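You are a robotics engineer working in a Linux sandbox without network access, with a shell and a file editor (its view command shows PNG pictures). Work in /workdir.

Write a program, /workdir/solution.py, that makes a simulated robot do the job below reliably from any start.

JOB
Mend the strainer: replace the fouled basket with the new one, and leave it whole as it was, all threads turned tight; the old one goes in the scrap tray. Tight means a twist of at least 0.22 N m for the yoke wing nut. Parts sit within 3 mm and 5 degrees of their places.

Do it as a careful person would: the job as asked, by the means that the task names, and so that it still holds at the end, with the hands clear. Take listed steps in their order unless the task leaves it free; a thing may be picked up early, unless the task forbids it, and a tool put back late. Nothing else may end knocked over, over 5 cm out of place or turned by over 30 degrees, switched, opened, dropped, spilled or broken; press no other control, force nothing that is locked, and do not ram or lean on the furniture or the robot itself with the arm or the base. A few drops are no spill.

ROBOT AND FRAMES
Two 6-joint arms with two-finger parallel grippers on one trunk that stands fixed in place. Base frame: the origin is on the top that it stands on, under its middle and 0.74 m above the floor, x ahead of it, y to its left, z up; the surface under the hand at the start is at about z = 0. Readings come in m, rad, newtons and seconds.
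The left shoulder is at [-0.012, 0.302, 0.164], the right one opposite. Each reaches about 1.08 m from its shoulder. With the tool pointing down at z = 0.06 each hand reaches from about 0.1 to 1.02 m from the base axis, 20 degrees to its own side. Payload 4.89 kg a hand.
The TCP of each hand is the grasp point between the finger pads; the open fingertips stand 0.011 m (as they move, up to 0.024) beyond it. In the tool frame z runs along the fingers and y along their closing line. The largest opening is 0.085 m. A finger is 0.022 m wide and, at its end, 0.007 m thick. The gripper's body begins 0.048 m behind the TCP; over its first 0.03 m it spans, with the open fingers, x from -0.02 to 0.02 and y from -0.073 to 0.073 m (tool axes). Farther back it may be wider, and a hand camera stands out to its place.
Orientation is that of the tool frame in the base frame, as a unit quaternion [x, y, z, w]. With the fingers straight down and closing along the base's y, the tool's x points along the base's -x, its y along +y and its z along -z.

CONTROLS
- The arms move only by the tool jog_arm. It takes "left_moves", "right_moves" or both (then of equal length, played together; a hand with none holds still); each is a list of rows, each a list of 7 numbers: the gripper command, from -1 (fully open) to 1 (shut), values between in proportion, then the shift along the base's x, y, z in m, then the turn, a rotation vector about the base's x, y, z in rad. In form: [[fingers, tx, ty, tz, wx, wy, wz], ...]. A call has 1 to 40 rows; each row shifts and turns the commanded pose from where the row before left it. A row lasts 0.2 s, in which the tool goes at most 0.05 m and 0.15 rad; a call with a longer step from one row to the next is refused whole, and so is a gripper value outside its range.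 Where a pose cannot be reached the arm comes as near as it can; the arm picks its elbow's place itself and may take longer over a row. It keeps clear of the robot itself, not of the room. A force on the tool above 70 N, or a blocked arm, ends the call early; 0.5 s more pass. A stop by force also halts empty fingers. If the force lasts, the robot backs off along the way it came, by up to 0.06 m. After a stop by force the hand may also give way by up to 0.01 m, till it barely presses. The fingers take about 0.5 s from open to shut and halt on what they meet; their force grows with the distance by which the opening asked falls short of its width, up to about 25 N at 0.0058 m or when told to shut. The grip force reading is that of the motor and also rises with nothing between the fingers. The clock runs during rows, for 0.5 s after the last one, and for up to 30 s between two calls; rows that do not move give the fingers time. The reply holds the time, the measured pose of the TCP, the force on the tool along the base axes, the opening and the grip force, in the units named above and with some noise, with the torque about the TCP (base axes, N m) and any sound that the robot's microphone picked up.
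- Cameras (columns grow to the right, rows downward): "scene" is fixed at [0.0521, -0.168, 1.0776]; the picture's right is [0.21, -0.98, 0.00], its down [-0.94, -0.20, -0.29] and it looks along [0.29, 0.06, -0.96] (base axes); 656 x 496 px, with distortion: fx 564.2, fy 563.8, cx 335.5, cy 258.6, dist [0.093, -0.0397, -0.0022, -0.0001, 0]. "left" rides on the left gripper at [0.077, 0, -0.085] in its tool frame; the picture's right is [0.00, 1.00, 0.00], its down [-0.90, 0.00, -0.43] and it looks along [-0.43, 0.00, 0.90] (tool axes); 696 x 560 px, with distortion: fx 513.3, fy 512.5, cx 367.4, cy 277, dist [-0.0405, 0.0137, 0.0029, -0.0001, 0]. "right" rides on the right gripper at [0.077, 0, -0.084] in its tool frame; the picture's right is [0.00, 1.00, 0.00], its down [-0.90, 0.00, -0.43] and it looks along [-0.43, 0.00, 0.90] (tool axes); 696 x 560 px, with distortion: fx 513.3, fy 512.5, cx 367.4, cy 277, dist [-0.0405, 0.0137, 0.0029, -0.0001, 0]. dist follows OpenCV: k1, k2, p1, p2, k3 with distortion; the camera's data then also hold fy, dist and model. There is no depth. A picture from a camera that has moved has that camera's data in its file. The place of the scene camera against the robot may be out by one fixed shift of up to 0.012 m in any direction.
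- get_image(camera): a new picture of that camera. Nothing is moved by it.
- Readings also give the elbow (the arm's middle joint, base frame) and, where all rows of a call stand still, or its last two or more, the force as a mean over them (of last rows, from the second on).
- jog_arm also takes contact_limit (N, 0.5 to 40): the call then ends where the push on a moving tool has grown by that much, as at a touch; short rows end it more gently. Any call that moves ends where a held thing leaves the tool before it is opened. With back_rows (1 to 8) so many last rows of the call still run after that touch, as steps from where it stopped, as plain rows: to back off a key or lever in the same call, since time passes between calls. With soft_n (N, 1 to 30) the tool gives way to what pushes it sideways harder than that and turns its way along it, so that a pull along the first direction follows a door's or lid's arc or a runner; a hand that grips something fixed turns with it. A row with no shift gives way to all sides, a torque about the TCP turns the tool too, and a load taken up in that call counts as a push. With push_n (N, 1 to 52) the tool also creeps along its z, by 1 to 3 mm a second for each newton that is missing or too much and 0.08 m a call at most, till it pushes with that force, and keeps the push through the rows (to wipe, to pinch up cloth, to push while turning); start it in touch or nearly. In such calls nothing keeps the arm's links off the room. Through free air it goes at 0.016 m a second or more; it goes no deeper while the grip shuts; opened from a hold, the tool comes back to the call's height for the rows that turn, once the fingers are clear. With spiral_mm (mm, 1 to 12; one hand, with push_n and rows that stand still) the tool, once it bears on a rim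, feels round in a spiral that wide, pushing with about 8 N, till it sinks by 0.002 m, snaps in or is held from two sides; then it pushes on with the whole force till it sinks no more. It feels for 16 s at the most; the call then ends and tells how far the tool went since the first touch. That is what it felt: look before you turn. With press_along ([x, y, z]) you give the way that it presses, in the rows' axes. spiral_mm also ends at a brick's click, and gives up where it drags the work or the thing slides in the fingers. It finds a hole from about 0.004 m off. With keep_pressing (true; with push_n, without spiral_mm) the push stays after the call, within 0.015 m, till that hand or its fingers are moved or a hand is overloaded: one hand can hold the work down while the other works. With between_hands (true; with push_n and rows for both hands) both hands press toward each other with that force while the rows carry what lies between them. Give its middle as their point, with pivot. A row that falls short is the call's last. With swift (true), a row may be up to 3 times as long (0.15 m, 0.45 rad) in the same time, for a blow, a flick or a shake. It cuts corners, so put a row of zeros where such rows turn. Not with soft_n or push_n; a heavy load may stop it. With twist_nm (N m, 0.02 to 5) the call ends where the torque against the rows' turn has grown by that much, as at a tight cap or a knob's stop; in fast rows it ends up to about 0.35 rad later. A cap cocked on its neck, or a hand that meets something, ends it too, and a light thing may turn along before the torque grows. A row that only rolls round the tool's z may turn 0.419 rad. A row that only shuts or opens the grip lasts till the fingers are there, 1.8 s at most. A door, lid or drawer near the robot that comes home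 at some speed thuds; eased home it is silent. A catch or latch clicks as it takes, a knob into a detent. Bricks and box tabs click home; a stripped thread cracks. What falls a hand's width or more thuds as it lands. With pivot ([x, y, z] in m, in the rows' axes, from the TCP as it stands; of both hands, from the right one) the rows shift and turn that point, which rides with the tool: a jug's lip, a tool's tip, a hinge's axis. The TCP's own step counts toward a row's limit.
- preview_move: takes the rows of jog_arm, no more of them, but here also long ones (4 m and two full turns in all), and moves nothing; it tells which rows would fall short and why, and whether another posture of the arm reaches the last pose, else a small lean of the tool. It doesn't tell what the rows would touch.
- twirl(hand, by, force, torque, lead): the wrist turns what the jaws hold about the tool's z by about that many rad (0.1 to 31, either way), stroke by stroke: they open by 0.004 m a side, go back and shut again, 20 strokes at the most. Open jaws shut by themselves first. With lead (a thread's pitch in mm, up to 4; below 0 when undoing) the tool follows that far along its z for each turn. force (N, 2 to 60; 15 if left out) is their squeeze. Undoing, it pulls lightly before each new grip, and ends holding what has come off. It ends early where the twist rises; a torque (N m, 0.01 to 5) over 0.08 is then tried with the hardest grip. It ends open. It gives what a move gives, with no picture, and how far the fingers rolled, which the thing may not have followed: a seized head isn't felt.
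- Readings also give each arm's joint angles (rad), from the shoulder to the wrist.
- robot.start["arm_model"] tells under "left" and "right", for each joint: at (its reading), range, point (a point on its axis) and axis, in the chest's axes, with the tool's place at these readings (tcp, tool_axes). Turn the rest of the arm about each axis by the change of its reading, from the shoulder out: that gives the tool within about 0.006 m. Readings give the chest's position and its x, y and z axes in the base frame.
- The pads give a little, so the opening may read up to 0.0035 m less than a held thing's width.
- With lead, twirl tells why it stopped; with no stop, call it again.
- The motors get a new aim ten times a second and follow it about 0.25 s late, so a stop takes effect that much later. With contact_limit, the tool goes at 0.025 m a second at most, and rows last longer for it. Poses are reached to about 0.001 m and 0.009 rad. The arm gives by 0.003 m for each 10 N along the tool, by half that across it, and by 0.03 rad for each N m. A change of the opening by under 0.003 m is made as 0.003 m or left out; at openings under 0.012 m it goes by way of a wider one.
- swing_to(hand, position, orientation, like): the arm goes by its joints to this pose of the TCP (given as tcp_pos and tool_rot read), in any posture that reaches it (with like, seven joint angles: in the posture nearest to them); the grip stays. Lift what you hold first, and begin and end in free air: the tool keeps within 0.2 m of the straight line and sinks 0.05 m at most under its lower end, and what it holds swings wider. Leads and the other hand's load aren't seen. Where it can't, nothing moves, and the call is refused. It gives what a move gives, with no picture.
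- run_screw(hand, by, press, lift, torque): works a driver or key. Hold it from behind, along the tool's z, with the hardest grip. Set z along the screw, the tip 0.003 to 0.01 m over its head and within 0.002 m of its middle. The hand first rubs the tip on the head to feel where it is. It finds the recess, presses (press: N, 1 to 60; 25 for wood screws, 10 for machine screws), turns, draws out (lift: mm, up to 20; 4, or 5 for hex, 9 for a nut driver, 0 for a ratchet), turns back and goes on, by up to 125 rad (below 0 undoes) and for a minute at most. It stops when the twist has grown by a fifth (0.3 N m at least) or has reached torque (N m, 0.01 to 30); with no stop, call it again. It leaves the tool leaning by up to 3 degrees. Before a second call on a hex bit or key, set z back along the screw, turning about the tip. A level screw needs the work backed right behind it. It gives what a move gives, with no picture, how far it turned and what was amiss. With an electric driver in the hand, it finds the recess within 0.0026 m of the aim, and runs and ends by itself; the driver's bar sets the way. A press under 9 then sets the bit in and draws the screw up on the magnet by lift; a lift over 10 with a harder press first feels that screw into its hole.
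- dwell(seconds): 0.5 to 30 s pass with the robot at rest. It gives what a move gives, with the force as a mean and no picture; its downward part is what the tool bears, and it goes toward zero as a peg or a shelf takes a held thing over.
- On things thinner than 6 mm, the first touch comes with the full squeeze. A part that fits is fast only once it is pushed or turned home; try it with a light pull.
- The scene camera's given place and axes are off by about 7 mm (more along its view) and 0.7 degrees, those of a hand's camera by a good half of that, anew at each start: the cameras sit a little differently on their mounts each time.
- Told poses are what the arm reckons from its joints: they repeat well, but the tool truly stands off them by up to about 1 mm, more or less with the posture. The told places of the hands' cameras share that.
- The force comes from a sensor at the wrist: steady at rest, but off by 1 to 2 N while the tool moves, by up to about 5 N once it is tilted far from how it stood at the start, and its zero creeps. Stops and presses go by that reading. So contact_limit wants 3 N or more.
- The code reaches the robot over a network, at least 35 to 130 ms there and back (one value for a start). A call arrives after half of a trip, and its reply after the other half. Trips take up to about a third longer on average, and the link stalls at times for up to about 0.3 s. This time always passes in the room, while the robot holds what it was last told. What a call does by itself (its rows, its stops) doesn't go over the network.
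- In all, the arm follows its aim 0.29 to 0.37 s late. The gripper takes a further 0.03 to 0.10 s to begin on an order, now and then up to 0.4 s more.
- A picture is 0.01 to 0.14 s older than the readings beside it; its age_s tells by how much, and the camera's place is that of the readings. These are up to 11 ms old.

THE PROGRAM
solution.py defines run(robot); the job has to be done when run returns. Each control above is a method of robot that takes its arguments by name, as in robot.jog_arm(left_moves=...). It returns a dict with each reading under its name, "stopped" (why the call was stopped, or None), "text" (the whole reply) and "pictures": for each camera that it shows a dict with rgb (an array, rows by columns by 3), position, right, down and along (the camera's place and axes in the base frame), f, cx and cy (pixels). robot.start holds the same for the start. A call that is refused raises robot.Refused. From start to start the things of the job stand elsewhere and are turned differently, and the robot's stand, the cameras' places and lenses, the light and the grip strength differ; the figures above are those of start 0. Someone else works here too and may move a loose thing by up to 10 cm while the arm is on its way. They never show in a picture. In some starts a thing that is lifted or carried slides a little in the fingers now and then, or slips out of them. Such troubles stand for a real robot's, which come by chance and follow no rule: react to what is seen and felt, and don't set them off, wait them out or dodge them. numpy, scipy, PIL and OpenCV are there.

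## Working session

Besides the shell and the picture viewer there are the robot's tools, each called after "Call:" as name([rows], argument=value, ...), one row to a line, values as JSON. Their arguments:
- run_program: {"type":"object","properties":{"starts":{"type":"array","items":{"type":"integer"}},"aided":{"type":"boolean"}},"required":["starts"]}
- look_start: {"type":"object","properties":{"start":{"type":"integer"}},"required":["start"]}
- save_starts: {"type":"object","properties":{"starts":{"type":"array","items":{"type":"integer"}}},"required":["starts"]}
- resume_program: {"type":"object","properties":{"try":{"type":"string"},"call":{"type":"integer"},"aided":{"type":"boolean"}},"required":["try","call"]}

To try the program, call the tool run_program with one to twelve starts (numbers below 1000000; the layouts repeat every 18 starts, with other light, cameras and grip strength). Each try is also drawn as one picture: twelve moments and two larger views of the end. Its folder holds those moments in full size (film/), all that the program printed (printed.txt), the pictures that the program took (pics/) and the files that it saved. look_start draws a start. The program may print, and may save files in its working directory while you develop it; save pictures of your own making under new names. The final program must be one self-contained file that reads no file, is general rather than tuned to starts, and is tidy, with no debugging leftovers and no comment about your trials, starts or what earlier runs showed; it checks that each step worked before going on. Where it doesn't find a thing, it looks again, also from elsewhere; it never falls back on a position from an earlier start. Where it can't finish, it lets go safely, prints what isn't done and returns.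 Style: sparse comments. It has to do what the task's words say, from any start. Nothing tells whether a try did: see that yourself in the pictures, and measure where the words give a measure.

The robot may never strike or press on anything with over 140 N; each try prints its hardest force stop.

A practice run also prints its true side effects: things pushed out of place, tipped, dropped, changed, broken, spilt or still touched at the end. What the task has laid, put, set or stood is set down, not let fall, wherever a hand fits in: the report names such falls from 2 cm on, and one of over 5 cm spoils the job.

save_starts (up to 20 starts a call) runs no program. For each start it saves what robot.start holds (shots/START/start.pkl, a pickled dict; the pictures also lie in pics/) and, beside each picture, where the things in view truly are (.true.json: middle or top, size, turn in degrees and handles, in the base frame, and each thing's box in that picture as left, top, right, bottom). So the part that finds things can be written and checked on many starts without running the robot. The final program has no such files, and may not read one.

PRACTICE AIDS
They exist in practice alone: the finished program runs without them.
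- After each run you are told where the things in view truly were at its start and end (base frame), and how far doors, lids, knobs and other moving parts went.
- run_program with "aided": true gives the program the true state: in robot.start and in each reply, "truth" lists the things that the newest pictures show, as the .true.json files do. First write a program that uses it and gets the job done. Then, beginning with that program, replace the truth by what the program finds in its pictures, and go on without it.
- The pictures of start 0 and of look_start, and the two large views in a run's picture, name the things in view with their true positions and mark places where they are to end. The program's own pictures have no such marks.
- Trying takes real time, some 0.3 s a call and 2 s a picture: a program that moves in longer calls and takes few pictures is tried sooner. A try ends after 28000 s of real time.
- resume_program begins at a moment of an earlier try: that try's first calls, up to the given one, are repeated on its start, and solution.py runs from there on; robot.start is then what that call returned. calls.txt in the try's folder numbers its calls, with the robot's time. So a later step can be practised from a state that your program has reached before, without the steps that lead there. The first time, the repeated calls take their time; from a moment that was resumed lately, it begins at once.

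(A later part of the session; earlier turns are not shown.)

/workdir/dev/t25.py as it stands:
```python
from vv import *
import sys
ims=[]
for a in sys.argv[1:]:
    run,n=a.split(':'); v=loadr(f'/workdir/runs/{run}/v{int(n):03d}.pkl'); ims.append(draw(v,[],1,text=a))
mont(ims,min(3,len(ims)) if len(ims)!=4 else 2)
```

Call:
run_program(starts=[108,109,110,111,112,113,114,115,116,117,118,119], aided=true)

```text
start 108: the program ran to its end; ended at 1011 s after 464 calls; force stops 0; side effects: none; picture: runs/027_start108/film.png
truly, at the start (base frame, m): strainer pot middle [0.425, -0.201, 0.094], turned -85.0 degrees; new basket middle [0.276, -0.208, 0.061], turned -121.0 degrees; strainer lid middle [0.425, -0.201, 0.139], turned -85.0 degrees; clamp yoke middle [0.425, -0.201, 0.165], turned -85.0 degrees; yoke wing nut middle [0.42, -0.144, 0.183], turned -85.0 degrees; yoke wing nut middle [0.43, -0.259, 0.183], turned -85.0 degrees; scrap tray top [0.217, 0.17, 0.004], turned -116.0 degrees; acetone bottle middle [0.672, -0.75, 0.11], turned -110.0 degrees; leaflet middle [0.648, -0.175, 0.133], turned -89.0 degrees
truly, at the end (base frame, m): strainer pot middle [0.425, -0.202, 0.094], turned -85.0 degrees; strainer lid middle [0.426, -0.201, 0.139], turned 71.0 degrees; clamp yoke middle [0.425, -0.201, 0.165], turned -85.0 degrees; yoke wing nut middle [0.42, -0.144, 0.183], turned 111.0 degrees; fouled basket middle [0.222, 0.171, 0.065], turned -116.0 degrees; scrap tray top [0.217, 0.17, 0.004], turned -116.0 degrees; scrap tray middle [0.217, 0.17, 0.015], turned -116.0 degrees
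remove: dropped
install: dropped
install: dropped
install: dropped

start 109: the program ran to its end; ended at 1036 s after 504 calls; force stops 0; side effects: none; picture: runs/027_start109/film.png
truly, at the start (base frame, m): strainer pot middle [0.263, -0.135, 0.094], turned -54.0 degrees; new basket middle [0.257, -0.354, 0.061], turned 154.0 degrees; strainer lid middle [0.263, -0.135, 0.139], turned -54.0 degrees; clamp yoke middle [0.263, -0.135, 0.165], turned -54.0 degrees; yoke wing nut middle [0.229, -0.088, 0.183], turned -54.0 degrees; yoke wing nut middle [0.298, -0.182, 0.183], turned -54.0 degrees; scrap tray top [0.215, 0.203, 0.004], turned -126.0 degrees; leaflet middle [0.531, -0.145, 0.133], turned -101.0 degrees; acetone bottle middle [0.622, -0.7, 0.11], turned -110.0 degrees; scrap tray middle [0.215, 0.203, 0.015], turned -126.0 degrees
truly, at the end (base frame, m): strainer pot middle [0.263, -0.135, 0.094], turned -54.0 degrees; strainer lid middle [0.264, -0.135, 0.139], turned 12.0 degrees; clamp yoke middle [0.264, -0.135, 0.165], turned 126.0 degrees; yoke wing nut middle [0.229, -0.088, 0.183], turned 119.0 degrees; yoke wing nut middle [0.297, -0.182, 0.183], turned 117.0 degrees; fouled basket middle [0.212, 0.203, 0.065], turned 68.0 degrees; scrap tray top [0.215, 0.203, 0.004], turned -126.0 degrees; scrap tray middle [0.215, 0.203, 0.015], turned -126.0 degrees
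remove: dropped
install: dropped
install: dropped
install: the wing nut is not where it was
install: dropped

start 110: the program ran to its end; ended at 1251 s after 602 calls; force stops 0; side effects: none; picture: runs/027_start110/film.png
truly, at the start (base frame, m): strainer pot middle [0.254, -0.211, 0.094], turned -130.0 degrees; new basket middle [0.183, -0.471, 0.061], turned -31.0 degrees; strainer lid middle [0.254, -0.211, 0.139], turned -130.0 degrees; clamp yoke middle [0.254, -0.211, 0.165], turned -130.0 degrees; yoke wing nut middle [0.291, -0.166, 0.183], turned -130.0 degrees; yoke wing nut middle [0.217, -0.256, 0.183], turned -130.0 degrees; leaflet middle [0.5, -0.285, 0.133], turned -89.0 degrees; scrap tray middle [0.283, 0.029, 0.015], turned -74.0 degrees
truly, at the end (base frame, m): strainer pot middle [0.254, -0.21, 0.094], turned -131.0 degrees; strainer lid middle [0.254, -0.209, 0.139], turned -131.0 degrees; clamp yoke middle [0.255, -0.209, 0.165], turned 49.0 degrees; yoke wing nut middle [0.292, -0.166, 0.183], turned 115.0 degrees; yoke wing nut middle [0.216, -0.254, 0.183], turned 83.0 degrees; fouled basket middle [0.283, 0.03, 0.065], turned -132.0 degrees; scrap tray middle [0.283, 0.029, 0.015], turned -74.0 degrees; leaflet middle [0.5, -0.285, 0.133], turned -89.0 degrees
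remove: dropped
remove: the yoke does not stand upright yet
remove: the yoke does not stand upright yet
scrap: the tray has moved
install: the new basket is not in its place yet
install: dropped
install: dropped

start 111: the program ran to its end; ended at 1328 s after 562 calls; force stops 0; side effects: sea basket was dropped, not set down; sea yoke was dropped, not set down; picture: runs/027_start111/film.png
truly, at the start (base frame, m): strainer pot middle [0.148, -0.138, 0.094], turned -95.0 degrees; new basket middle [0.167, -0.358, 0.061], turned -127.0 degrees; strainer lid middle [0.148, -0.138, 0.139], turned -95.0 degrees; clamp yoke middle [0.148, -0.138, 0.165], turned -95.0 degrees; yoke wing nut middle [0.154, -0.081, 0.183], turned -95.0 degrees; yoke wing nut middle [0.143, -0.196, 0.183], turned -95.0 degrees; scrap tray top [0.181, 0.179, 0.004], turned -102.0 degrees; leaflet middle [0.421, -0.096, 0.133], turned -83.0 degrees
truly, at the end (base frame, m): strainer pot middle [0.149, -0.139, 0.094], turned -96.0 degrees; strainer lid middle [0.149, -0.138, 0.139], turned -86.0 degrees; clamp yoke middle [0.149, -0.139, 0.165], turned 84.0 degrees; yoke wing nut middle [0.154, -0.081, 0.183], turned 149.0 degrees; yoke wing nut middle [0.143, -0.196, 0.183], turned 119.0 degrees; fouled basket middle [0.175, 0.179, 0.065], turned -95.0 degrees; scrap tray top [0.181, 0.179, 0.004], turned -102.0 degrees; scrap tray middle [0.181, 0.179, 0.015], turned -102.0 degrees; leaflet middle [0.422, -0.096, 0.133], turned -83.0 degrees
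remove: the wing nut does not come to rest where it should
remove: dropped
install: the new basket is not in its place yet
install: dropped
install: the new basket is not in its place yet
install: dropped
install: dropped

start 112: the program ran to its end; ended at 1148 s after 493 calls; force stops 0; side effects: none; picture: runs/027_start112/film.png
truly, at the start (base frame, m): strainer pot middle [0.296, -0.124, 0.094], turned -85.0 degrees; new basket middle [0.441, -0.199, 0.061], turned -115.0 degrees; strainer lid middle [0.296, -0.124, 0.139], turned -85.0 degrees; clamp yoke middle [0.296, -0.124, 0.165], turned -85.0 degrees; yoke wing nut middle [0.291, -0.066, 0.183], turned -85.0 degrees; yoke wing nut middle [0.301, -0.181, 0.183], turned -85.0 degrees; scrap tray top [0.322, 0.195, 0.004], turned -110.0 degrees
truly, at the end (base frame, m): strainer pot middle [0.296, -0.123, 0.094], turned -85.0 degrees; new basket middle [0.295, -0.124, 0.085], turned 95.0 degrees; strainer lid middle [0.296, -0.123, 0.139], turned -88.0 degrees; clamp yoke middle [0.296, -0.123, 0.165], turned -85.0 degrees; yoke wing nut middle [0.291, -0.066, 0.183], turned -69.0 degrees; yoke wing nut middle [0.301, -0.181, 0.183], turned 112.0 degrees; fouled basket middle [0.327, 0.201, 0.065], turned -116.0 degrees; scrap tray top [0.322, 0.195, 0.004], turned -110.0 degrees; scrap tray middle [0.322, 0.195, 0.015], turned -110.0 degrees
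remove: dropped
remove: dropped
install: the new basket has left the fingers
install: the yoke has moved
install: dropped
install: stopped in row 6 (right hand): the held thing left the tool; the commanded pose is now the measured one
install: dropped

start 113: the program ran to its end; ended at 562 s after 231 calls; force stops 0; side effects: none; picture: runs/027_start113/film.png
truly, at the start (base frame, m): strainer pot middle [0.243, -0.122, 0.094], turned -133.0 degrees; new basket middle [0.341, -0.486, 0.061], turned -50.0 degrees; strainer lid middle [0.243, -0.122, 0.139], turned -133.0 degrees; clamp yoke middle [0.243, -0.122, 0.165], turned -133.0 degrees; yoke wing nut middle [0.283, -0.08, 0.183], turned -133.0 degrees; yoke wing nut middle [0.203, -0.165, 0.183], turned -133.0 degrees; scrap tray top [0.209, 0.154, 0.004], turned -113.0 degrees; leaflet middle [0.629, -0.055, 0.133], turned -92.0 degrees
truly, at the end (base frame, m): 
remove: dropped
remove: dropped
remove: the place for the yoke is no longer free
remove: the place for the yoke is no longer free
remove: the place for the yoke is no longer free
remove: the place for the yoke is no longer free
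remove: the place for the yoke is no longer free
remove: the place for the yoke is no longer free
remove: the place for the yoke is no longer free
remove: the place for the yoke is no longer free
remove: the place for the yoke is no longer free
Not done: take off the yoke; take off the lid; put the fouled basket in the tray; put on the new basket; put on the lid; put on the yoke; put on the wing nut; put on the wing nut; tighten the wing nut; tighten the wing nut; check that the fouled basket is in the tray
remove: the place for the yoke is no longer free
remove: the place for the yoke is no longer free
remove: the place for the yoke is no longer free
remove: the place for the yoke is no longer free
remove: the place for the yoke is no longer free
remove: the place for the yoke is no longer free
remove: the place for the yoke is no longer free
remove: the place for the yoke is no longer free
remove: the place for the yoke is no longer free
remove: the place for the yoke is no longer free

start 114: the program ran to its end; ended at 1073 s after 479 calls; force stops 0; side effects: none; picture: runs/027_start114/film.png
truly, at the start (base frame, m): strainer pot middle [0.199, -0.154, 0.094], turned -79.0 degrees; new basket middle [0.272, -0.334, 0.061], turned 177.0 degrees; strainer lid middle [0.199, -0.154, 0.139], turned -79.0 degrees; clamp yoke middle [0.199, -0.154, 0.165], turned -79.0 degrees; yoke wing nut middle [0.189, -0.097, 0.183], turned -79.0 degrees; yoke wing nut middle [0.21, -0.211, 0.183], turned -79.0 degrees; scrap tray top [0.243, 0.154, 0.004], turned -104.0 degrees; leaflet middle [0.532, -0.018, 0.133], turned -77.0 degrees
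truly, at the end (base frame, m): strainer pot middle [0.199, -0.154, 0.094], turned -80.0 degrees; strainer lid middle [0.2, -0.154, 0.139], turned 101.0 degrees; clamp yoke middle [0.199, -0.154, 0.165], turned 100.0 degrees; yoke wing nut middle [0.188, -0.097, 0.183], turned 144.0 degrees; fouled basket middle [0.243, 0.154, 0.065], turned -109.0 degrees; scrap tray middle [0.243, 0.154, 0.015], turned -104.0 degrees; leaflet middle [0.532, -0.018, 0.133], turned -77.0 degrees
remove: dropped
remove: dropped
install: dropped
install: the yoke has moved
install: dropped

start 115: the program ran to its end; ended at 1407 s after 634 calls; force stops 0; side effects: none; picture: runs/027_start115/film.png
truly, at the start (base frame, m): strainer pot middle [0.087, -0.153, 0.094], turned -166.0 degrees; new basket middle [0.26, -0.342, 0.061], turned 25.0 degrees; strainer lid middle [0.087, -0.152, 0.139], turned -166.0 degrees; clamp yoke middle [0.087, -0.154, 0.165], turned -166.0 degrees; yoke wing nut middle [0.144, -0.139, 0.183], turned -166.0 degrees; yoke wing nut middle [0.031, -0.167, 0.183], turned -166.0 degrees; scrap tray top [0.239, 0.119, 0.004], turned -108.0 degrees; leaflet middle [0.455, -0.235, 0.133], turned -97.0 degrees; acetone bottle middle [0.522, -0.75, 0.11], turned -110.0 degrees; scrap tray middle [0.239, 0.119, 0.015], turned -108.0 degrees
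truly, at the end (base frame, m): strainer pot middle [0.087, -0.153, 0.094], turned -166.0 degrees; new basket middle [0.087, -0.153, 0.085], turned 14.0 degrees; strainer lid middle [0.087, -0.153, 0.139], turned -158.0 degrees; clamp yoke middle [0.087, -0.152, 0.165], turned -166.0 degrees; yoke wing nut middle [0.143, -0.139, 0.183], turned 118.0 degrees; yoke wing nut middle [0.031, -0.167, 0.183], turned -45.0 degrees; fouled basket middle [0.257, 0.115, 0.065], turned -132.0 degrees; scrap tray middle [0.256, 0.114, 0.015], turned -102.0 degrees
remove: dropped
remove: dropped
install: the yoke is not in its place yet
install: dropped
install: the fingers missed the wing nut
install: the fingers missed the wing nut
install: the fingers missed the wing nut
install: the wing nut is not in its place yet
install: stopped in row 5 (right hand): the arm was blocked; the commanded pose is now the measured one
install: the wing nut is not in its place yet
install: dropped
install: the fingers missed the wing nut

start 116: the program ran to its end; ended at 1531 s after 658 calls; force stops 0; side effects: sea yoke was dropped, not set down; sea lid was dropped, not set down; picture: runs/027_start116/film.png
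truly, at the start (base frame, m): strainer pot middle [0.144, -0.154, 0.094], turned -93.0 degrees; new basket middle [0.325, -0.236, 0.061], turned -120.0 degrees; strainer lid middle [0.145, -0.153, 0.139], turned -93.0 degrees; clamp yoke middle [0.143, -0.155, 0.165], turned -93.0 degrees; yoke wing nut middle [0.147, -0.096, 0.183], turned -93.0 degrees; yoke wing nut middle [0.141, -0.212, 0.183], turned -94.0 degrees; scrap tray top [0.334, 0.104, 0.004], turned -54.0 degrees; leaflet middle [0.592, -0.084, 0.133], turned -92.0 degrees; scrap tray middle [0.334, 0.104, 0.015], turned -54.0 degrees
truly, at the end (base frame, m): strainer pot middle [0.144, -0.154, 0.094], turned -93.0 degrees; new basket middle [0.143, -0.154, 0.085], turned 87.0 degrees; strainer lid middle [0.144, -0.154, 0.139], turned 139.0 degrees; clamp yoke middle [0.144, -0.154, 0.165], turned -93.0 degrees; yoke wing nut middle [0.147, -0.096, 0.183], turned 154.0 degrees; yoke wing nut middle [0.141, -0.212, 0.183], turned 118.0 degrees; fouled basket middle [0.333, 0.107, 0.065], turned -122.0 degrees; scrap tray top [0.334, 0.104, 0.004], turned -54.0 degrees; scrap tray middle [0.334, 0.104, 0.015], turned -54.0 degrees; leaflet middle [0.592, -0.084, 0.133], turned -92.0 degrees
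remove: stopped in row 4 (right hand): the held thing left the tool; the commanded pose is now the measured one
remove: dropped
remove: the fingers met something beside the yoke
remove: the yoke does not stand upright yet
remove: dropped
install: stopped in row 5 (right hand): the held thing left the tool; the commanded pose is now the measured one
install: dropped
install: dropped
install: the wing nut is not in its place yet
install: the fingers missed the wing nut
install: the wing nut is not in its place yet
install: the fingers missed the wing nut

start 117: the program ran to its end; ended at 1249 s after 506 calls; force stops 0; side effects: sea fouled was dropped, not set down; picture: runs/027_start117/film.png
truly, at the start (base frame, m): strainer pot middle [0.366, -0.132, 0.094], turned -70.0 degrees; new basket middle [0.285, -0.414, 0.061], turned 60.0 degrees; strainer lid middle [0.366, -0.132, 0.139], turned -70.0 degrees; clamp yoke middle [0.366, -0.132, 0.165], turned -70.0 degrees; yoke wing nut middle [0.347, -0.077, 0.183], turned -70.0 degrees; yoke wing nut middle [0.386, -0.187, 0.183], turned -70.0 degrees; scrap tray top [0.248, 0.129, 0.004], turned -64.0 degrees; leaflet middle [0.614, -0.091, 0.133], turned -94.0 degrees
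truly, at the end (base frame, m): strainer pot middle [0.365, -0.132, 0.094], turned -70.0 degrees; strainer lid middle [0.366, -0.133, 0.139], turned -70.0 degrees; clamp yoke middle [0.365, -0.131, 0.165], turned -70.0 degrees; yoke wing nut middle [0.346, -0.078, 0.183], turned 127.0 degrees; yoke wing nut middle [0.385, -0.187, 0.183], turned 107.0 degrees; fouled basket middle [0.244, 0.131, 0.065], turned -101.0 degrees; scrap tray top [0.248, 0.129, 0.004], turned -64.0 degrees; scrap tray middle [0.248, 0.129, 0.015], turned -64.0 degrees
remove: dropped
scrap: dropped
install: dropped
install: the new basket is not in its place yet
install: stopped in row 4 (right hand): the held thing left the tool; the commanded pose is now the measured one
install: dropped

start 118: the program ran to its end; ended at 1340 s after 564 calls; force stops 0; side effects: none; picture: runs/027_start118/film.png
truly, at the start (base frame, m): strainer pot middle [0.191, -0.164, 0.094], turned -63.0 degrees; new basket middle [0.193, -0.351, 0.061], turned 121.0 degrees; strainer lid middle [0.191, -0.164, 0.139], turned -63.0 degrees; clamp yoke middle [0.191, -0.164, 0.165], turned -63.0 degrees; yoke wing nut middle [0.165, -0.112, 0.183], turned -63.0 degrees; yoke wing nut middle [0.218, -0.215, 0.183], turned -63.0 degrees; scrap tray top [0.252, 0.143, 0.004], turned -89.0 degrees; leaflet middle [0.474, -0.181, 0.133], turned -100.0 degrees; scrap tray middle [0.252, 0.143, 0.015], turned -89.0 degrees
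truly, at the end (base frame, m): strainer pot middle [0.191, -0.164, 0.094], turned -63.0 degrees; fouled basket middle [0.258, 0.14, 0.065], turned -122.0 degrees; scrap tray top [0.252, 0.143, 0.004], turned -89.0 degrees; scrap tray middle [0.252, 0.143, 0.015], turned -89.0 degrees; leaflet middle [0.474, -0.181, 0.133], turned -100.0 degrees
remove: dropped
remove: the yoke does not stand upright yet
remove: dropped
remove: stopped in row 16 (right hand): the arm was blocked (upper arm on something outside); the commanded pose is now the measured one
remove: stopped in row 11 (right hand): the arm was blocked (upper arm on something outside); the commanded pose is now the measured one
install: the new basket is not in its place yet
install: dropped
install: the yoke has moved
install: dropped

start 119: the program ran to its end; ended at 1709 s after 483 calls; force stops 0; side effects: none; picture: runs/027_start119/film.png
truly, at the start (base frame, m): strainer pot middle [0.204, -0.165, 0.094], turned -107.0 degrees; new basket middle [0.366, -0.075, 0.061], turned 125.0 degrees; strainer lid middle [0.204, -0.165, 0.139], turned -107.0 degrees; clamp yoke middle [0.204, -0.165, 0.165], turned -107.0 degrees; yoke wing nut middle [0.221, -0.11, 0.183], turned -107.0 degrees; yoke wing nut middle [0.187, -0.221, 0.183], turned -107.0 degrees; scrap tray top [0.36, 0.139, 0.004], turned -93.0 degrees; leaflet middle [0.598, -0.156, 0.133], turned -92.0 degrees; scrap tray middle [0.36, 0.139, 0.015], turned -93.0 degrees
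truly, at the end (base frame, m): strainer pot middle [0.204, -0.165, 0.094], turned -107.0 degrees; new basket middle [0.369, -0.076, 0.061], turned 125.0 degrees; strainer lid middle [0.19, 0.106, 0.02], turned -107.0 degrees; clamp yoke middle [0.374, -0.364, 0.006], turned -136.0 degrees; fouled basket middle [0.189, 0.227, 0.061], turned 143.0 degrees; scrap tray top [0.36, 0.139, 0.004], turned -93.0 degrees; scrap tray middle [0.36, 0.139, 0.015], turned -93.0 degrees
remove: dropped
scrap: dropped
scrap: the fouled basket is not where it was
scrap: the fouled basket is not where it was
scrap: the fouled basket is not where it was
scrap: the fouled basket is not where it was
scrap: the fouled basket is not where it was
scrap: the fouled basket is not where it was
scrap: the fouled basket is not where it was
scrap: the fouled basket is not where it was
scrap: the tray has moved
Not done: put the fouled basket in the tray; put on the new basket; put on the lid; put on the yoke; put on the wing nut; put on the wing nut; tighten the wing nut; tighten the wing nut; check that the fouled basket is in the tray
remove: the fouled basket does not stand upright yet
remove: the fouled basket is not where it was
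remove: the fouled basket is not where it was
remove: the fouled basket is not where it was
```

```bash
cd /workdir/runs; echo == 113; awk '/DROP yoke/{f=1} f' 027_start113/log.txt | grep "SETTLE\|  place\|look \|  held\|!! \|grasp" | cut -c1-170 | sed -n 8,36p; echo == 119;  awk '/DROP fouled/{f=1} f' 027_start119/log.txt | grep "DROP\|SETTLE\|  place\|  see \|!! \|grasp\|tray" | cut -c1-190 | head -24
```

```text
== 113
[ 376.8 c140]   grasp (4, (-0.03, 0, 0.006), 0.004, 0.012, 0.045) [300.8  77.7  28. ] z [-2.4 -0.8 -9.7] x [-9.2 -3.   2.5] least -3.14
[ 380.6 c142] look 29
[ 384.6 c145] look 30
[ 390.3 c150]   place [385.2   0.5   4.4] y160.0 t5.7 s0.00/0 room 0.069999985 lean 14 least -3.14
[ 395.4 c152] look 31
[ 398.6 c154]   place [359.5 105.2   4.5] y-109.8 t5.7 s0.00/0 room 0.065984495 lean 14 least -3.14
[ 403.3 c156] look 32
[ 406.2 c158]   place [ 359.9 -354.4    4.3] y-169.7 t5.8 s0.00/0 room 0.09696899 lean 14 least -3.14
[ 411.3 c160] look 33
[ 414.4 c162]   place [414.4 104.9   4.4] y-79.7 t5.8 s0.00/0 room 0.0649225 lean 14 least -3.14
[ 419.7 c164] look 34
[ 422.6 c166]   place [404.4 204.9   4.3] y-79.9 t5.8 s0.00/0 room 0.06795349 lean 14 least -3.14
[ 425.4 c168] look 35
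[ 428.3 c170]   place [ 414.4 -400.1    4.3] y-79.9 t5.8 s0.00/0 room 0.068937995 lean 14 least -3.14
[ 433.5 c172] look 36
[ 436.4 c174]   place [424.5 -50.4   4.1] y-50.1 t5.7 s0.00/0 room 0.055 lean 14 least -3.14
[ 440.4 c176] look 37
[ 443.3 c178]   place [ 265.4 -579.6    4.5] y130.2 t5.9 s0.00/0 room 0.077968985 lean 15 least -3.14
[ 452.2 c180] look 38
[ 455.3 c182]   place [ 420.6 -570.1    4.9] y70.5 t5.8 s0.00/0 room 0.07398449 lean 15 least -3.14
[ 459.3 c184] look 39
[ 462.4 c186]   place [ 430.6 -290.1    5.4] y70.3 t5.7 s0.00/0 room 0.052984495 lean 15 least -3.14
[ 465.9 c188] look 40
[ 468.9 c190]   place [ 230.3 -609.5    6.1] y130.3 t5.9 s0.00/0 room 0.06095349 lean 16 least -3.14
[ 473.8 c192] look 41
[ 476.6 c194]   place [ 365.  -609.4    6.3] y160.4 t6.0 s0.00/0 room 0.06 lean 16 least -3.14
[ 480.0 c196] look 42
[ 482.9 c198]   place [ 304.4 -394.7    7.2] y-139.7 t6.2 s0.00/0 room 0.053937998 lean 17 least -3.14
[ 487.4 c200] look 43
== 119
[ 389.5 c164] DROP fouled basket [298.9  26.5 334.3] from pot 0.21414223052924045
[ 443.2 c176]   SETTLE fouled basket  [197.8   1.2  35.3] y142.1 t86.8 s0.37/3997  | err [ 0.7 -0.5  1.7] a-23 tilt81
[ 457.6 c178]   tray True [359.2 139.2  -1.1] y-92.5 t0.0 s0.83/760  | err [-0.8  0.2 -1.1] a1 tilt0
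[ 461.4 c180]   see fouled basket True [196.9   2.   35.3] y141.7 t86.8 s0.42/842  | err [ 0.  -0.1  1.7] a-23 tilt81
[ 462.7 c182]   see fouled basket True [196.9   2.1  35.3] y141.6 t86.8 s0.43/838  | err [ 0.  -0.1  1.7] a-23 tilt81
[ 462.7 c183]   grasp (3, (0, 0, 0.07), 0.008, 0.057, 0.08) [256.2  39.   51.3] z [  0.  -0. -10.] x [-8.5 -5.3  0. ] least -0.33
[ 466.2 c185]   see fouled basket False [196.9   2.1  35.3] y141.6 t86.8 s0.43/838  | err [ 0.  -0.1  1.7] a-23 tilt81
[ 466.2 c185] !! seize the fouled basket is not where it was
[ 524.8 c197]   SETTLE fouled basket  [197.6   1.5  35.3] y142.2 t86.8 s0.39/3765  | err [ 0.6 -0.4  1.7] a-23 tilt81
[ 541.4 c199]   tray True [359.4 138.9  -0.8] y-92.5 t0.0 s0.83/759  | err [-0.6 -0.1 -0.8] a1 tilt0
[ 545.2 c201]   see fouled basket True [196.8   2.   35.3] y141.8 t86.8 s0.43/842  | err [-0.1 -0.1  1.7] a-23 tilt81
[ 546.6 c203]   see fouled basket True [196.8   1.9  35.3] y141.8 t86.8 s0.43/842  | err [-0.  -0.2  1.7] a-23 tilt81
[ 546.6 c204]   grasp (3, (0, 0, 0.07), 0.008, 0.057, 0.08) [258.7  40.4  50.9] z [-2.1 -1.3 -9.7] x [-8.2 -5.1  2.5] least -0.33
[ 550.0 c206]   see fouled basket False [196.8   1.9  35.3] y141.8 t86.8 s0.43/842  | err [-0.  -0.2  1.7] a-23 tilt81
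[ 550.0 c206] !! seize the fouled basket is not where it was
[ 609.3 c218]   SETTLE fouled basket  [197.7   1.3  35.2] y142.1 t86.7 s0.38/4076  | err [ 0.6 -0.4  1.7] a-23 tilt81
[ 627.6 c220]   tray True [359.3 139.   -0.8] y-92.5 t0.0 s0.84/759  | err [-0.7 -0.  -0.8] a1 tilt0
[ 631.7 c222]   see fouled basket True [196.8   2.   35.2] y141.8 t86.7 s0.42/841  | err [-0.  -0.2  1.7] a-23 tilt81
[ 633.0 c224]   see fouled basket True [196.8   2.   35.2] y141.7 t86.7 s0.43/843  | err [-0.  -0.2  1.7] a-23 tilt81
[ 633.0 c225]   grasp (3, (0, 0, 0.07), 0.008, 0.057, 0.08) [256.2  38.9  51.3] z [  0.   0. -10.] x [8.5 5.3 0. ] least -0.34
[ 641.0 c227]   see fouled basket False [196.8   2.   35.2] y141.7 t86.7 s0.43/843  | err [-0.  -0.2  1.7] a-23 tilt81
[ 641.0 c227] !! seize the fouled basket is not where it was
[ 705.7 c239]   SETTLE fouled basket  [197.6   1.3  35.3] y142.6 t86.7 s0.38/3757  | err [ 0.5 -0.5  1.7] a-22 tilt81
[ 722.1 c241]   tray True [359.3 139.   -0.9] y-92.5 t0.0 s0.84/759  | err [-0.7 -0.  -0.9] a0 tilt0
```

```bash
cd /workdir/runs; echo == 118; grep -B7 -A3 "arm was blocked (upper" 027_start118/log.txt | grep -v "look\|!!" | cut -c1-250 | head -24; echo == 115; awk '/DROP wing/{n++} n>=1' 027_start115/log.txt | grep "DROP\|SETTLE\|  place\|!! \|grasp\|blocked\|== step" | cut -c1-200 | tail -42 | head -34
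```

```text
== 118
[ 544.4 c199]   see lid True [ 195.4 -160.3  124. ] y106.2 t6.3 s0.54/2117  | err [-0.3  0.4 -0.1] a8 tilt6
   200 t545.7 n2 g-0.6 d[ 0.3  0.  -0. ] w[ 0. -0.  0.]  -> p[ 191.3 -163.1  165.3] F[1. 0. 0.] M-0.01 w70.5 j 0.65 1.94  
   201 t547.8 n1 g1.0 d[0. 0. 0.] w[0. 0. 0.]  -> p[ 191.4 -163.2  165.5] F[0.9 0.1 0.3] M-0.01 w47.6 j 0.65 1.94  
[ 547.8 c201] >> lift lid
   202 t549.4 n4 g1.0 d[ 0.   0.  12.4] w[0. 0. 0.] [('contact_limit', 9)] -> p[ 191.2 -163.5  177.6] F[ 0.3  0.3 -4. ] M-0.03 w47.6 j 0.65 1.94  
[ 549.4 c203]   place [ 425. -505.    0.] y106.0 t0.0 s0.00/0 room 0.125 lean 2 least -0.63
   204 t554.0 n17 g1.0 d[ 233.4 -342.3   71.8] w[-3.   5.6  0. ]  -> p[ 415.5 -491.7  248.4] F[ 0.8 -0.9 -4.3] M0.00 w47.6 j -0.56 0.75 stopped in row 16 (right hand): the arm was blocked (upper arm on something outside); the  ['the right upper arm l
[ 554.0 c204] >> recover
   205 t558.1 n10 g1.0 d[-0.4  1.3 40. ] w[0. 0. 0.] [('contact_limit', 12)] -> p[ 414.6 -489.9  284. ] F[ 0.3  0.1 -3.9] M-0.04 w47.6 j -0.56 0.75  ['the right upper arm leant on something, up to 58 N', 'hardest press of base, trunk or arm so far: 5
[ 558.1 c206]   place [ 425. -505.    0.] y164.8 t0.0 s0.00/0 room 0.125 lean 2 least -0.63
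   207 t561.3 n12 g1.0 d[  9.9 -14.5 -38.8] w[-0.2 -0.2 60.1]  -> p[ 423.5 -502.7  251.2] F[ 0.7  0.3 -3.6] M0.00 w47.6 j -0.59 -0.24 stopped in row 11 (right hand): the arm was blocked (upper arm on something outside); the  ['the right upper arm lea
[ 561.3 c207] >> recover
[ 561.3 c208]   place [ 425. -505.    0.] y129.8 t0.0 s0.00/0 room 0.125 lean 2 least -0.63
   209 t564.4 n8 g1.0 d[ 1.5 -2.3 -1.6] w[  0.   -0.1 -30. ]  -> p[ 424.9 -505.   249.7] F[ 0.4 -0.1 -3.6] M0.00 w47.6 j -0.59 0.28  ['the right upper arm leant on something, up to 12 N', 'hardest press of base, trunk or arm so far: 52 N', 'stops so 
== 115
[ 583.6 c248]   SETTLE yoke  [ 303.9 -515.6    1.2] y-26.9 t4.9 s0.00/0  | err [ 0.2 -0.2  1.1] a0 tilt0
[ 596.6 c251]   grasp (1, (0, 0, 0.006), 0.004, 0.022, 0.045) [ 304.4 -513.3   27.5] z [ -0.4  -0.8 -10. ] x [-8.9  4.5  0. ] least -3.14
[ 619.1 c267] == step 10 install wing nut
[ 622.8 c270]   grasp (1, (0, 0, 0.006), 0.004, 0.018, 0.056) [214.3 -37.7  28. ] z [ 1.2 -2.2 -9.7] x [ 4.5 -8.6  2.5] least -3.14
[ 639.4 c281] DROP wing nut [ 175.8 -150.2  242.6] from pot 0.08839342378076656
[ 642.0 c282] !! fit dropped
[ 682.1 c294]   SETTLE wing nut  [216.5 -55.4   9.7] y127.5 t93.4 s0.00/0  | err [-0.4 -0.3 -0. ] a0 tilt90
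[ 690.5 c297]   grasp (0, (0, 0, 0.017), 0.008, 0.042, 0.056) [235.2 -40.3  26.7] z [-3.8 -2.9 -8.8] x [-7.  -5.3  4.8] least -3.14
[ 700.7 c304] !! seize the fingers missed the wing nut
[ 736.8 c316]   SETTLE wing nut  [213.3 -67.3   9.2] y101.7 t91.0 s0.00/0  | err [-0.4  0.1 -0. ] a-0 tilt90
[ 747.1 c319]   grasp (0, (0, 0, 0.017), 0.008, 0.042, 0.056) [236.4 -62.3  26.7] z [-4.7 -1.  -8.8] x [ 8.6  1.8 -4.8] least -3.14
[ 761.5 c326] !! seize the fingers missed the wing nut
[ 803.0 c338]   SETTLE wing nut  [202.1 -72.3   9.1] y71.9 t90.3 s0.00/0  | err [0.  0.1 0. ] a-0 tilt90
[ 812.0 c341]   grasp (0, (0, 0, 0.017), 0.008, 0.042, 0.056) [224.6 -79.8  26.7] z [-4.6  1.5 -8.8] x [ 8.3 -2.7 -4.8] least -3.14
[ 825.2 c348] !! seize the fingers missed the wing nut
[ 866.3 c360]   SETTLE wing nut  [188.9 -78.8   9.1] y55.0 t90.6 s0.00/0  | err [ 0.3 -0.4  0. ] a-0 tilt90
[ 875.2 c363]   grasp (4, (0, 0, 0.009), 0.007, 0.012, 0.056) [200.2 -82.9  28. ] z [-2.4 -0.4 -9.7] x [ 9.5  1.7 -2.5] least -3.14
[ 893.7 c373]   place [410.3  85.1  12.1] y-63.5 t90.4 s0.00/0 room 0.07590699 lean 14 least -3.14
[ 937.6 c393]   SETTLE wing nut  [407.8  76.7   9.5] y-107.4 t92.4 s0.00/0  | err [ 0.8  0.1 -0. ] a-0 tilt90
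[ 945.9 c396]   grasp (0, (0, 0, 0.017), 0.008, 0.042, 0.056) [390.8  81.6  24.2] z [  0.   0. -10.] x [-9.5  3.   0. ] least -3.14
[ 957.1 c406]   place [ 307.7 -517.8    6.1] y-127.5 t20.1 s0.00/0 room 0.09189149 lean 72 least -3.14
   409 t967.5 n5 g1.0 d[   0.     0.  -158.2] w[0.  0.  0.1]  -> p[ 313.6 -524.2  122.5] F[-1.8  2.  -1.8] M0.04 w40.8 j -0.85 -0.01 stopped in row 5 (right hand): the arm was blocked; the commanded p
[ 967.5 c409] !! set_down stopped in row 5 (right hand): the arm was blocked; the commanded pose is now the measured one
[ 970.3 c413]   place [ 305.9 -518.8    6. ] y-157.8 t19.7 s0.00/0 room 0.09189149 lean 73 least -3.14
[1010.1 c433]   SETTLE wing nut  [ 304.3 -516.8    0. ] y-146.5 t0.0 s0.00/0  | err [ 0.3  0.2 -0.5] a0 tilt0
[1021.6 c436]   grasp (1, (0, 0, 0.006), 0.004, 0.018, 0.056) [ 303.6 -516.8   26.5] z [  0.   0. -10.] x [-8.3 -5.5  0. ] least -3.14
[1044.9 c453]   grasp (1, (0, 0, 0.006), 0.004, 0.018, 0.056) [  31.3 -167.4  205.5] z [  0.   0. -10.] x [ 9.9 -1.5  0. ] least -3.14
[1134.5 c490] == step 11 install wing nut
[1140.8 c493]   grasp (1, (0, 0, 0.006), 0.004, 0.018, 0.056) [ 263.7 -100.7   26.5] z [ -0.   0. -10.] x [-2.8 -9.6  0. ] least -3.14
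[1154.1 c503] DROP wing nut [ 264.2 -101.7  200.8] from pot 0.18413412336180005
[1157.0 c504] !! fit dropped
[1190.0 c516]   SETTLE wing nut  [236.8 -99.2   9.9] y-132.1 t94.6 s0.00/0  | err [ 0.4 -0.4 -0. ] a-0 tilt90
[1198.8 c519]   grasp (0, (0, 0, 0.017), 0.008, 0.042, 0.056) [228.9 -92.1  26.7] z [-3.6  3.2 -8.8] x [-6.5  5.8  4.8] least -3.14
[1209.0 c526] !! seize the fingers missed the wing nut
```

```bash
cd /workdir/runs; grep -n "look \|!! seize" 027_start119/log.txt | grep -B1 "not where" | grep look | head -3; grep -B6 "!! seize the fingers missed" 027_start115/log.txt | grep " t[0-9.]* n\|see " | cut -c1-200 | head -12;  grep -B6 "!! seize the fingers missed" 027_start116/log.txt | grep " t[0-9.]* n\|see " | cut -c1-200 | head -8; grep -B12 "does not come to rest" 027_start111/log.txt | cut -c1-220 | head -16; grep "DROP" 027_start11[167]/log.txt | cut -c1-140
```

```text
268:[ 466.2 c185] look 42
301:[ 550.0 c206] look 51
334:[ 641.0 c227] look 60
   300 t695.7 n2 g-0.3 d[ 0.3 -0.4 -0. ] w[ 0.  -0.   0.4]  -> p[248.7 -30.5  57.6] F[-0.3  1.3 -0.9] M0.18 w56.4 j 0.77 0.10  
   301 t698.1 n9 g-0.3 d[-13.3 -10.2 -30.8] w[ 0. -0.  0.] [('contact_limit', 5)] -> p[235.7 -40.5  26.8] F[-0.7  0.7 -0.5] M0.17 w56.4 j 0.78 0.11  
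[ 698.1 c302]   see wing nut True [217.2 -55.1   9.7] y127.4 t93.4 s0.47/893  | err [ 0.3 -0.  -0. ] a0 tilt90
   303 t699.3 n2 g-0.3 d[0.6 0.4 0. ] w[-0.  0. -0.]  -> p[235.7 -40.5  27. ] F[-0.8  0.8 -0.4] M0.18 w56.4 j 0.78 0.11  
   304 t700.7 n1 g1.0 d[0. 0. 0.] w[0. 0. 0.]  -> p[235.8 -40.5  27.1] F[-0.6  0.9 -0.3] M0.20 w11.6 j 0.78 0.11  
   322 t756.4 n2 g-0.3 d[ 0.4  0.8 -0.1] w[-0.   0.   1.7]  -> p[253.3 -57.6  57.6] F[-0.6  0.6 -0.6] M0.16 w56.1 j 0.63 -2.79  
   323 t758.9 n9 g-0.3 d[-16.3  -4.  -30.8] w[-0.   0.   0.1] [('contact_limit', 5)] -> p[237.7 -61.1  26.8] F[-0.5  1.1 -0.9] M0.18 w56.1 j 0.64 -2.78  
[ 758.9 c324]   see wing nut True [212.8 -67.7   9.2] y103.9 t91.0 s0.49/955  | err [-1.1  0.1 -0. ] a2 tilt90
   325 t760.1 n2 g-0.3 d[-0.8  0.1  0. ] w[ 0.  -0.   0.3]  -> p[236.4 -61.3  26.8] F[-0.4  1.4 -0.7] M0.20 w56.1 j 0.65 -2.78  
   326 t761.5 n1 g1.0 d[0. 0. 0.] w[0. 0. 0.]  -> p[236.4 -61.3  26.7] F[-0.5  1.4 -0.8] M0.19 w12.9 j 0.65 -2.78  
   344 t820.4 n2 g-0.3 d[ 1.3  1.3 -0. ] w[ 0.  -0.   2.8]  -> p[242.3 -83.4  57.5] F[-1.2  1.  -0.7] M0.13 w56.4 j 0.48 -2.45  
   345 t822.8 n9 g-0.3 d[-16.3   4.4 -30.8] w[-0.  -0.   0.1] [('contact_limit', 5)] -> p[225.7 -78.6  26.7] F[-0.7  1.5 -1.1] M0.19 w56.4 j 0.51 -2.42  
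   409 t1050.3 n2 g-0.3 d[ 0.5 -0.6 -0. ] w[ 0.  -0.   0.3]  -> p[174.8 163.1  60.2] F[-0.2 -1.4  0.4] M-0.03 w56.0 j 1.04 -1.42  
   410 t1052.8 n9 g-0.3 d[ -6.8   5.4 -33.9] w[ 0.  -0.   0.1] [('contact_limit', 5)] -> p[168.3 168.8  26. ] F[ 0.  -1.7  0.5] M-0.05 w56.0 j 1.06 -1.42  
[1052.8 c411]   see wing nut True [154.6 179.9  14.4] y51.2 t122.5 s0.50/907  | err [ 1.1 -1.2  0.3] a0 tilt122
   412 t1054.2 n2 g-0.3 d[ 0.2 -0.1 -0. ] w[ 0.  -0.  -0.8]  -> p[168.4 168.8  25.9] F[-0.3 -1.   0.5] M-0.03 w56.0 j 1.06 -1.40  
   413 t1056.1 n1 g1.0 d[0. 0. 0.] w[0. 0. 0.]  -> p[168.8 168.8  29.9] F[-0.4 -2.5  8. ] M-0.05 w26.9 j 1.06 -1.40  
   490 t1184.0 n2 g-0.3 d[ 0.4 -0.4  0.1] w[ 0.  -0.  -1.5]  -> p[184.6  34.   59.8] F[-0.1  1.  -0.2] M0.02 w56.0 j 1.03 -0.14  
   491 t1186.6 n9 g-0.3 d[ -3.4  -7.9 -33.7] w[ 0. -0. -0.] [('contact_limit', 5)] -> p[180.7  25.7  27.2] F[ 0.3  1.  -0.5] M0.03 w56.0 j 1.03 -0.14  
[1186.6 c492]   see wing nut True [186.1  39.    9.1] y-22.3 t90.4 s0.43/956  | err [-0.2 -0.7  0. ] a-0 tilt90
[ 147.8 c53] >> lift wing nut
   54 t149.5 n5 g1.0 d[ 0.   0.  19.4] w[0. 0. 0.] [('contact_limit', 9)] -> p[153.6 -80.8 231.9] F[-0.3 -0.3 -0.6] M-0.02 w18.0 j 0.91 -0.56  ['head pan, tilt: [-0.267, 1.222]']
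[ 149.5 c55]   place [ 270. -290.    0.] y174.4 t0.0 s0.00/0 room 0.07398449 lean 0 least -0.05
   56 t154.4 n18 g1.0 d[ 117.6 -210.4    5. ] w[ -0.   -0.  -90.3]  -> p[ 271.3 -290.9  237.5] F[-0.5 -0.1 -0.5] M0.00 w18.0 j -0.03 0.07  ['head pan, tilt: [-0.267, 1.222]']
[ 154.4 c57] look 11
[ 154.4 c57]   held [ 272.3 -291.2  208.1] y173.2 t0.3 s0.53/726 rel [-1.  -0.3 29.4] [   0.4    0.1 -178.9]  | err [ 0.2 -0.2 -0.4] a0 tilt0
[ 154.4 c57] >> set_down
   58 t156.2 n5 g1.0 d[  -2.     0.5 -156.9] w[0.1 0.2 1.1]  -> p[ 269.  -290.8   80.8] F[-0.8  0.2  0.4] M0.02 w18.0 j -0.02 0.06  ['head pan, tilt: [-0.267, 1.222]']
[ 156.2 c59] look 12
[ 156.2 c59]   held [ 270.  -290.9   51.4] y174.1 t0.2 s0.00/0 rel [-1.  -0.1 29.4] [   0.3    0.2 -178.8]  | err [ 0.9  0.1 -1.1] a0 tilt0
   60 t158.0 n5 g1.0 d[ -0.   -0.1 -38.7] w[ 0.  -0.   0.3]  -> p[ 268.9 -290.7   42.2] F[-0.5 -0.4  0.1] M-0.01 w18.0 j -0.02 0.05  ['head pan, tilt: [-0.267, 1.222]']
   61 t159.5 n5 g1.0 d[  0.    0.  -17.4] w[0. 0. 0.] [('contact_limit', 3.5)] -> p[ 269.  -290.7   31. ] F[ 0.1 -0.2 -0.3] M-0.01 w18.0 j -0.02 0.05  ["right hand out of reach, approached as far as the arm can: row 4 (r
[ 159.5 c61] !! set_down the wing nut does not come to rest where it should
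027_start111/log.txt:[ 301.1 c130] DROP yoke [244.5 204.5 244.8] from pot 0.35642342372089864
027_start111/log.txt:[ 579.8 c253] DROP new basket [ 248.8 -303.   339.6] from pot 0.1917089660248731
027_start111/log.txt:[ 858.6 c334] DROP lid [ 130.2 -125.2  251.3] from pot 0.02335358316024616
027_start111/log.txt:[ 963.0 c379] DROP yoke [257.1 231.9 243.8] from pot 0.38651098723008936
027_start116/log.txt:[ 317.4 c125] DROP yoke [ 298.5 -109.6  244.4] from pot 0.16060296349671802
027_start116/log.txt:[ 538.0 c201] DROP lid [194.8  25.5 251.3] from pot 0.18701317924297
027_start116/log.txt:[ 772.5 c290] DROP lid [183.1 -74.8 259.7] from pot 0.08891443971589474
027_start116/log.txt:[ 919.9 c355] DROP wing nut [170.6  -0.3 233.7] from pot 0.15639443529525593
027_start117/log.txt:[ 288.4 c121] DROP yoke [419.9 134.8  76.3] from pot 0.27286132261608487
027_start117/log.txt:[ 401.0 c166] DROP fouled basket [244.  130.2 177.6] from pot 0.28971761037961835
027_start117/log.txt:[ 500.8 c196] DROP new basket [ 311.1 -285.1  333. ] from pot 0.1619176616308851
027_start117/log.txt:[1041.9 c397] DROP wing nut [ 209.  -170.3  235.5] from pot 0.16085712401192326
```

```bash
cd /workdir/dev; n=$(grep -B2 -m1 "!! seize the fouled basket is not" ../runs/027_start119/log.txt | grep -o "look [0-9]*" | cut -d' ' -f2); OMP_NUM_THREADS=1 python3 t25.py 027_start113:29 027_start113:31 027_start113:33 027_start119:$n
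```

```text
(no output)
```

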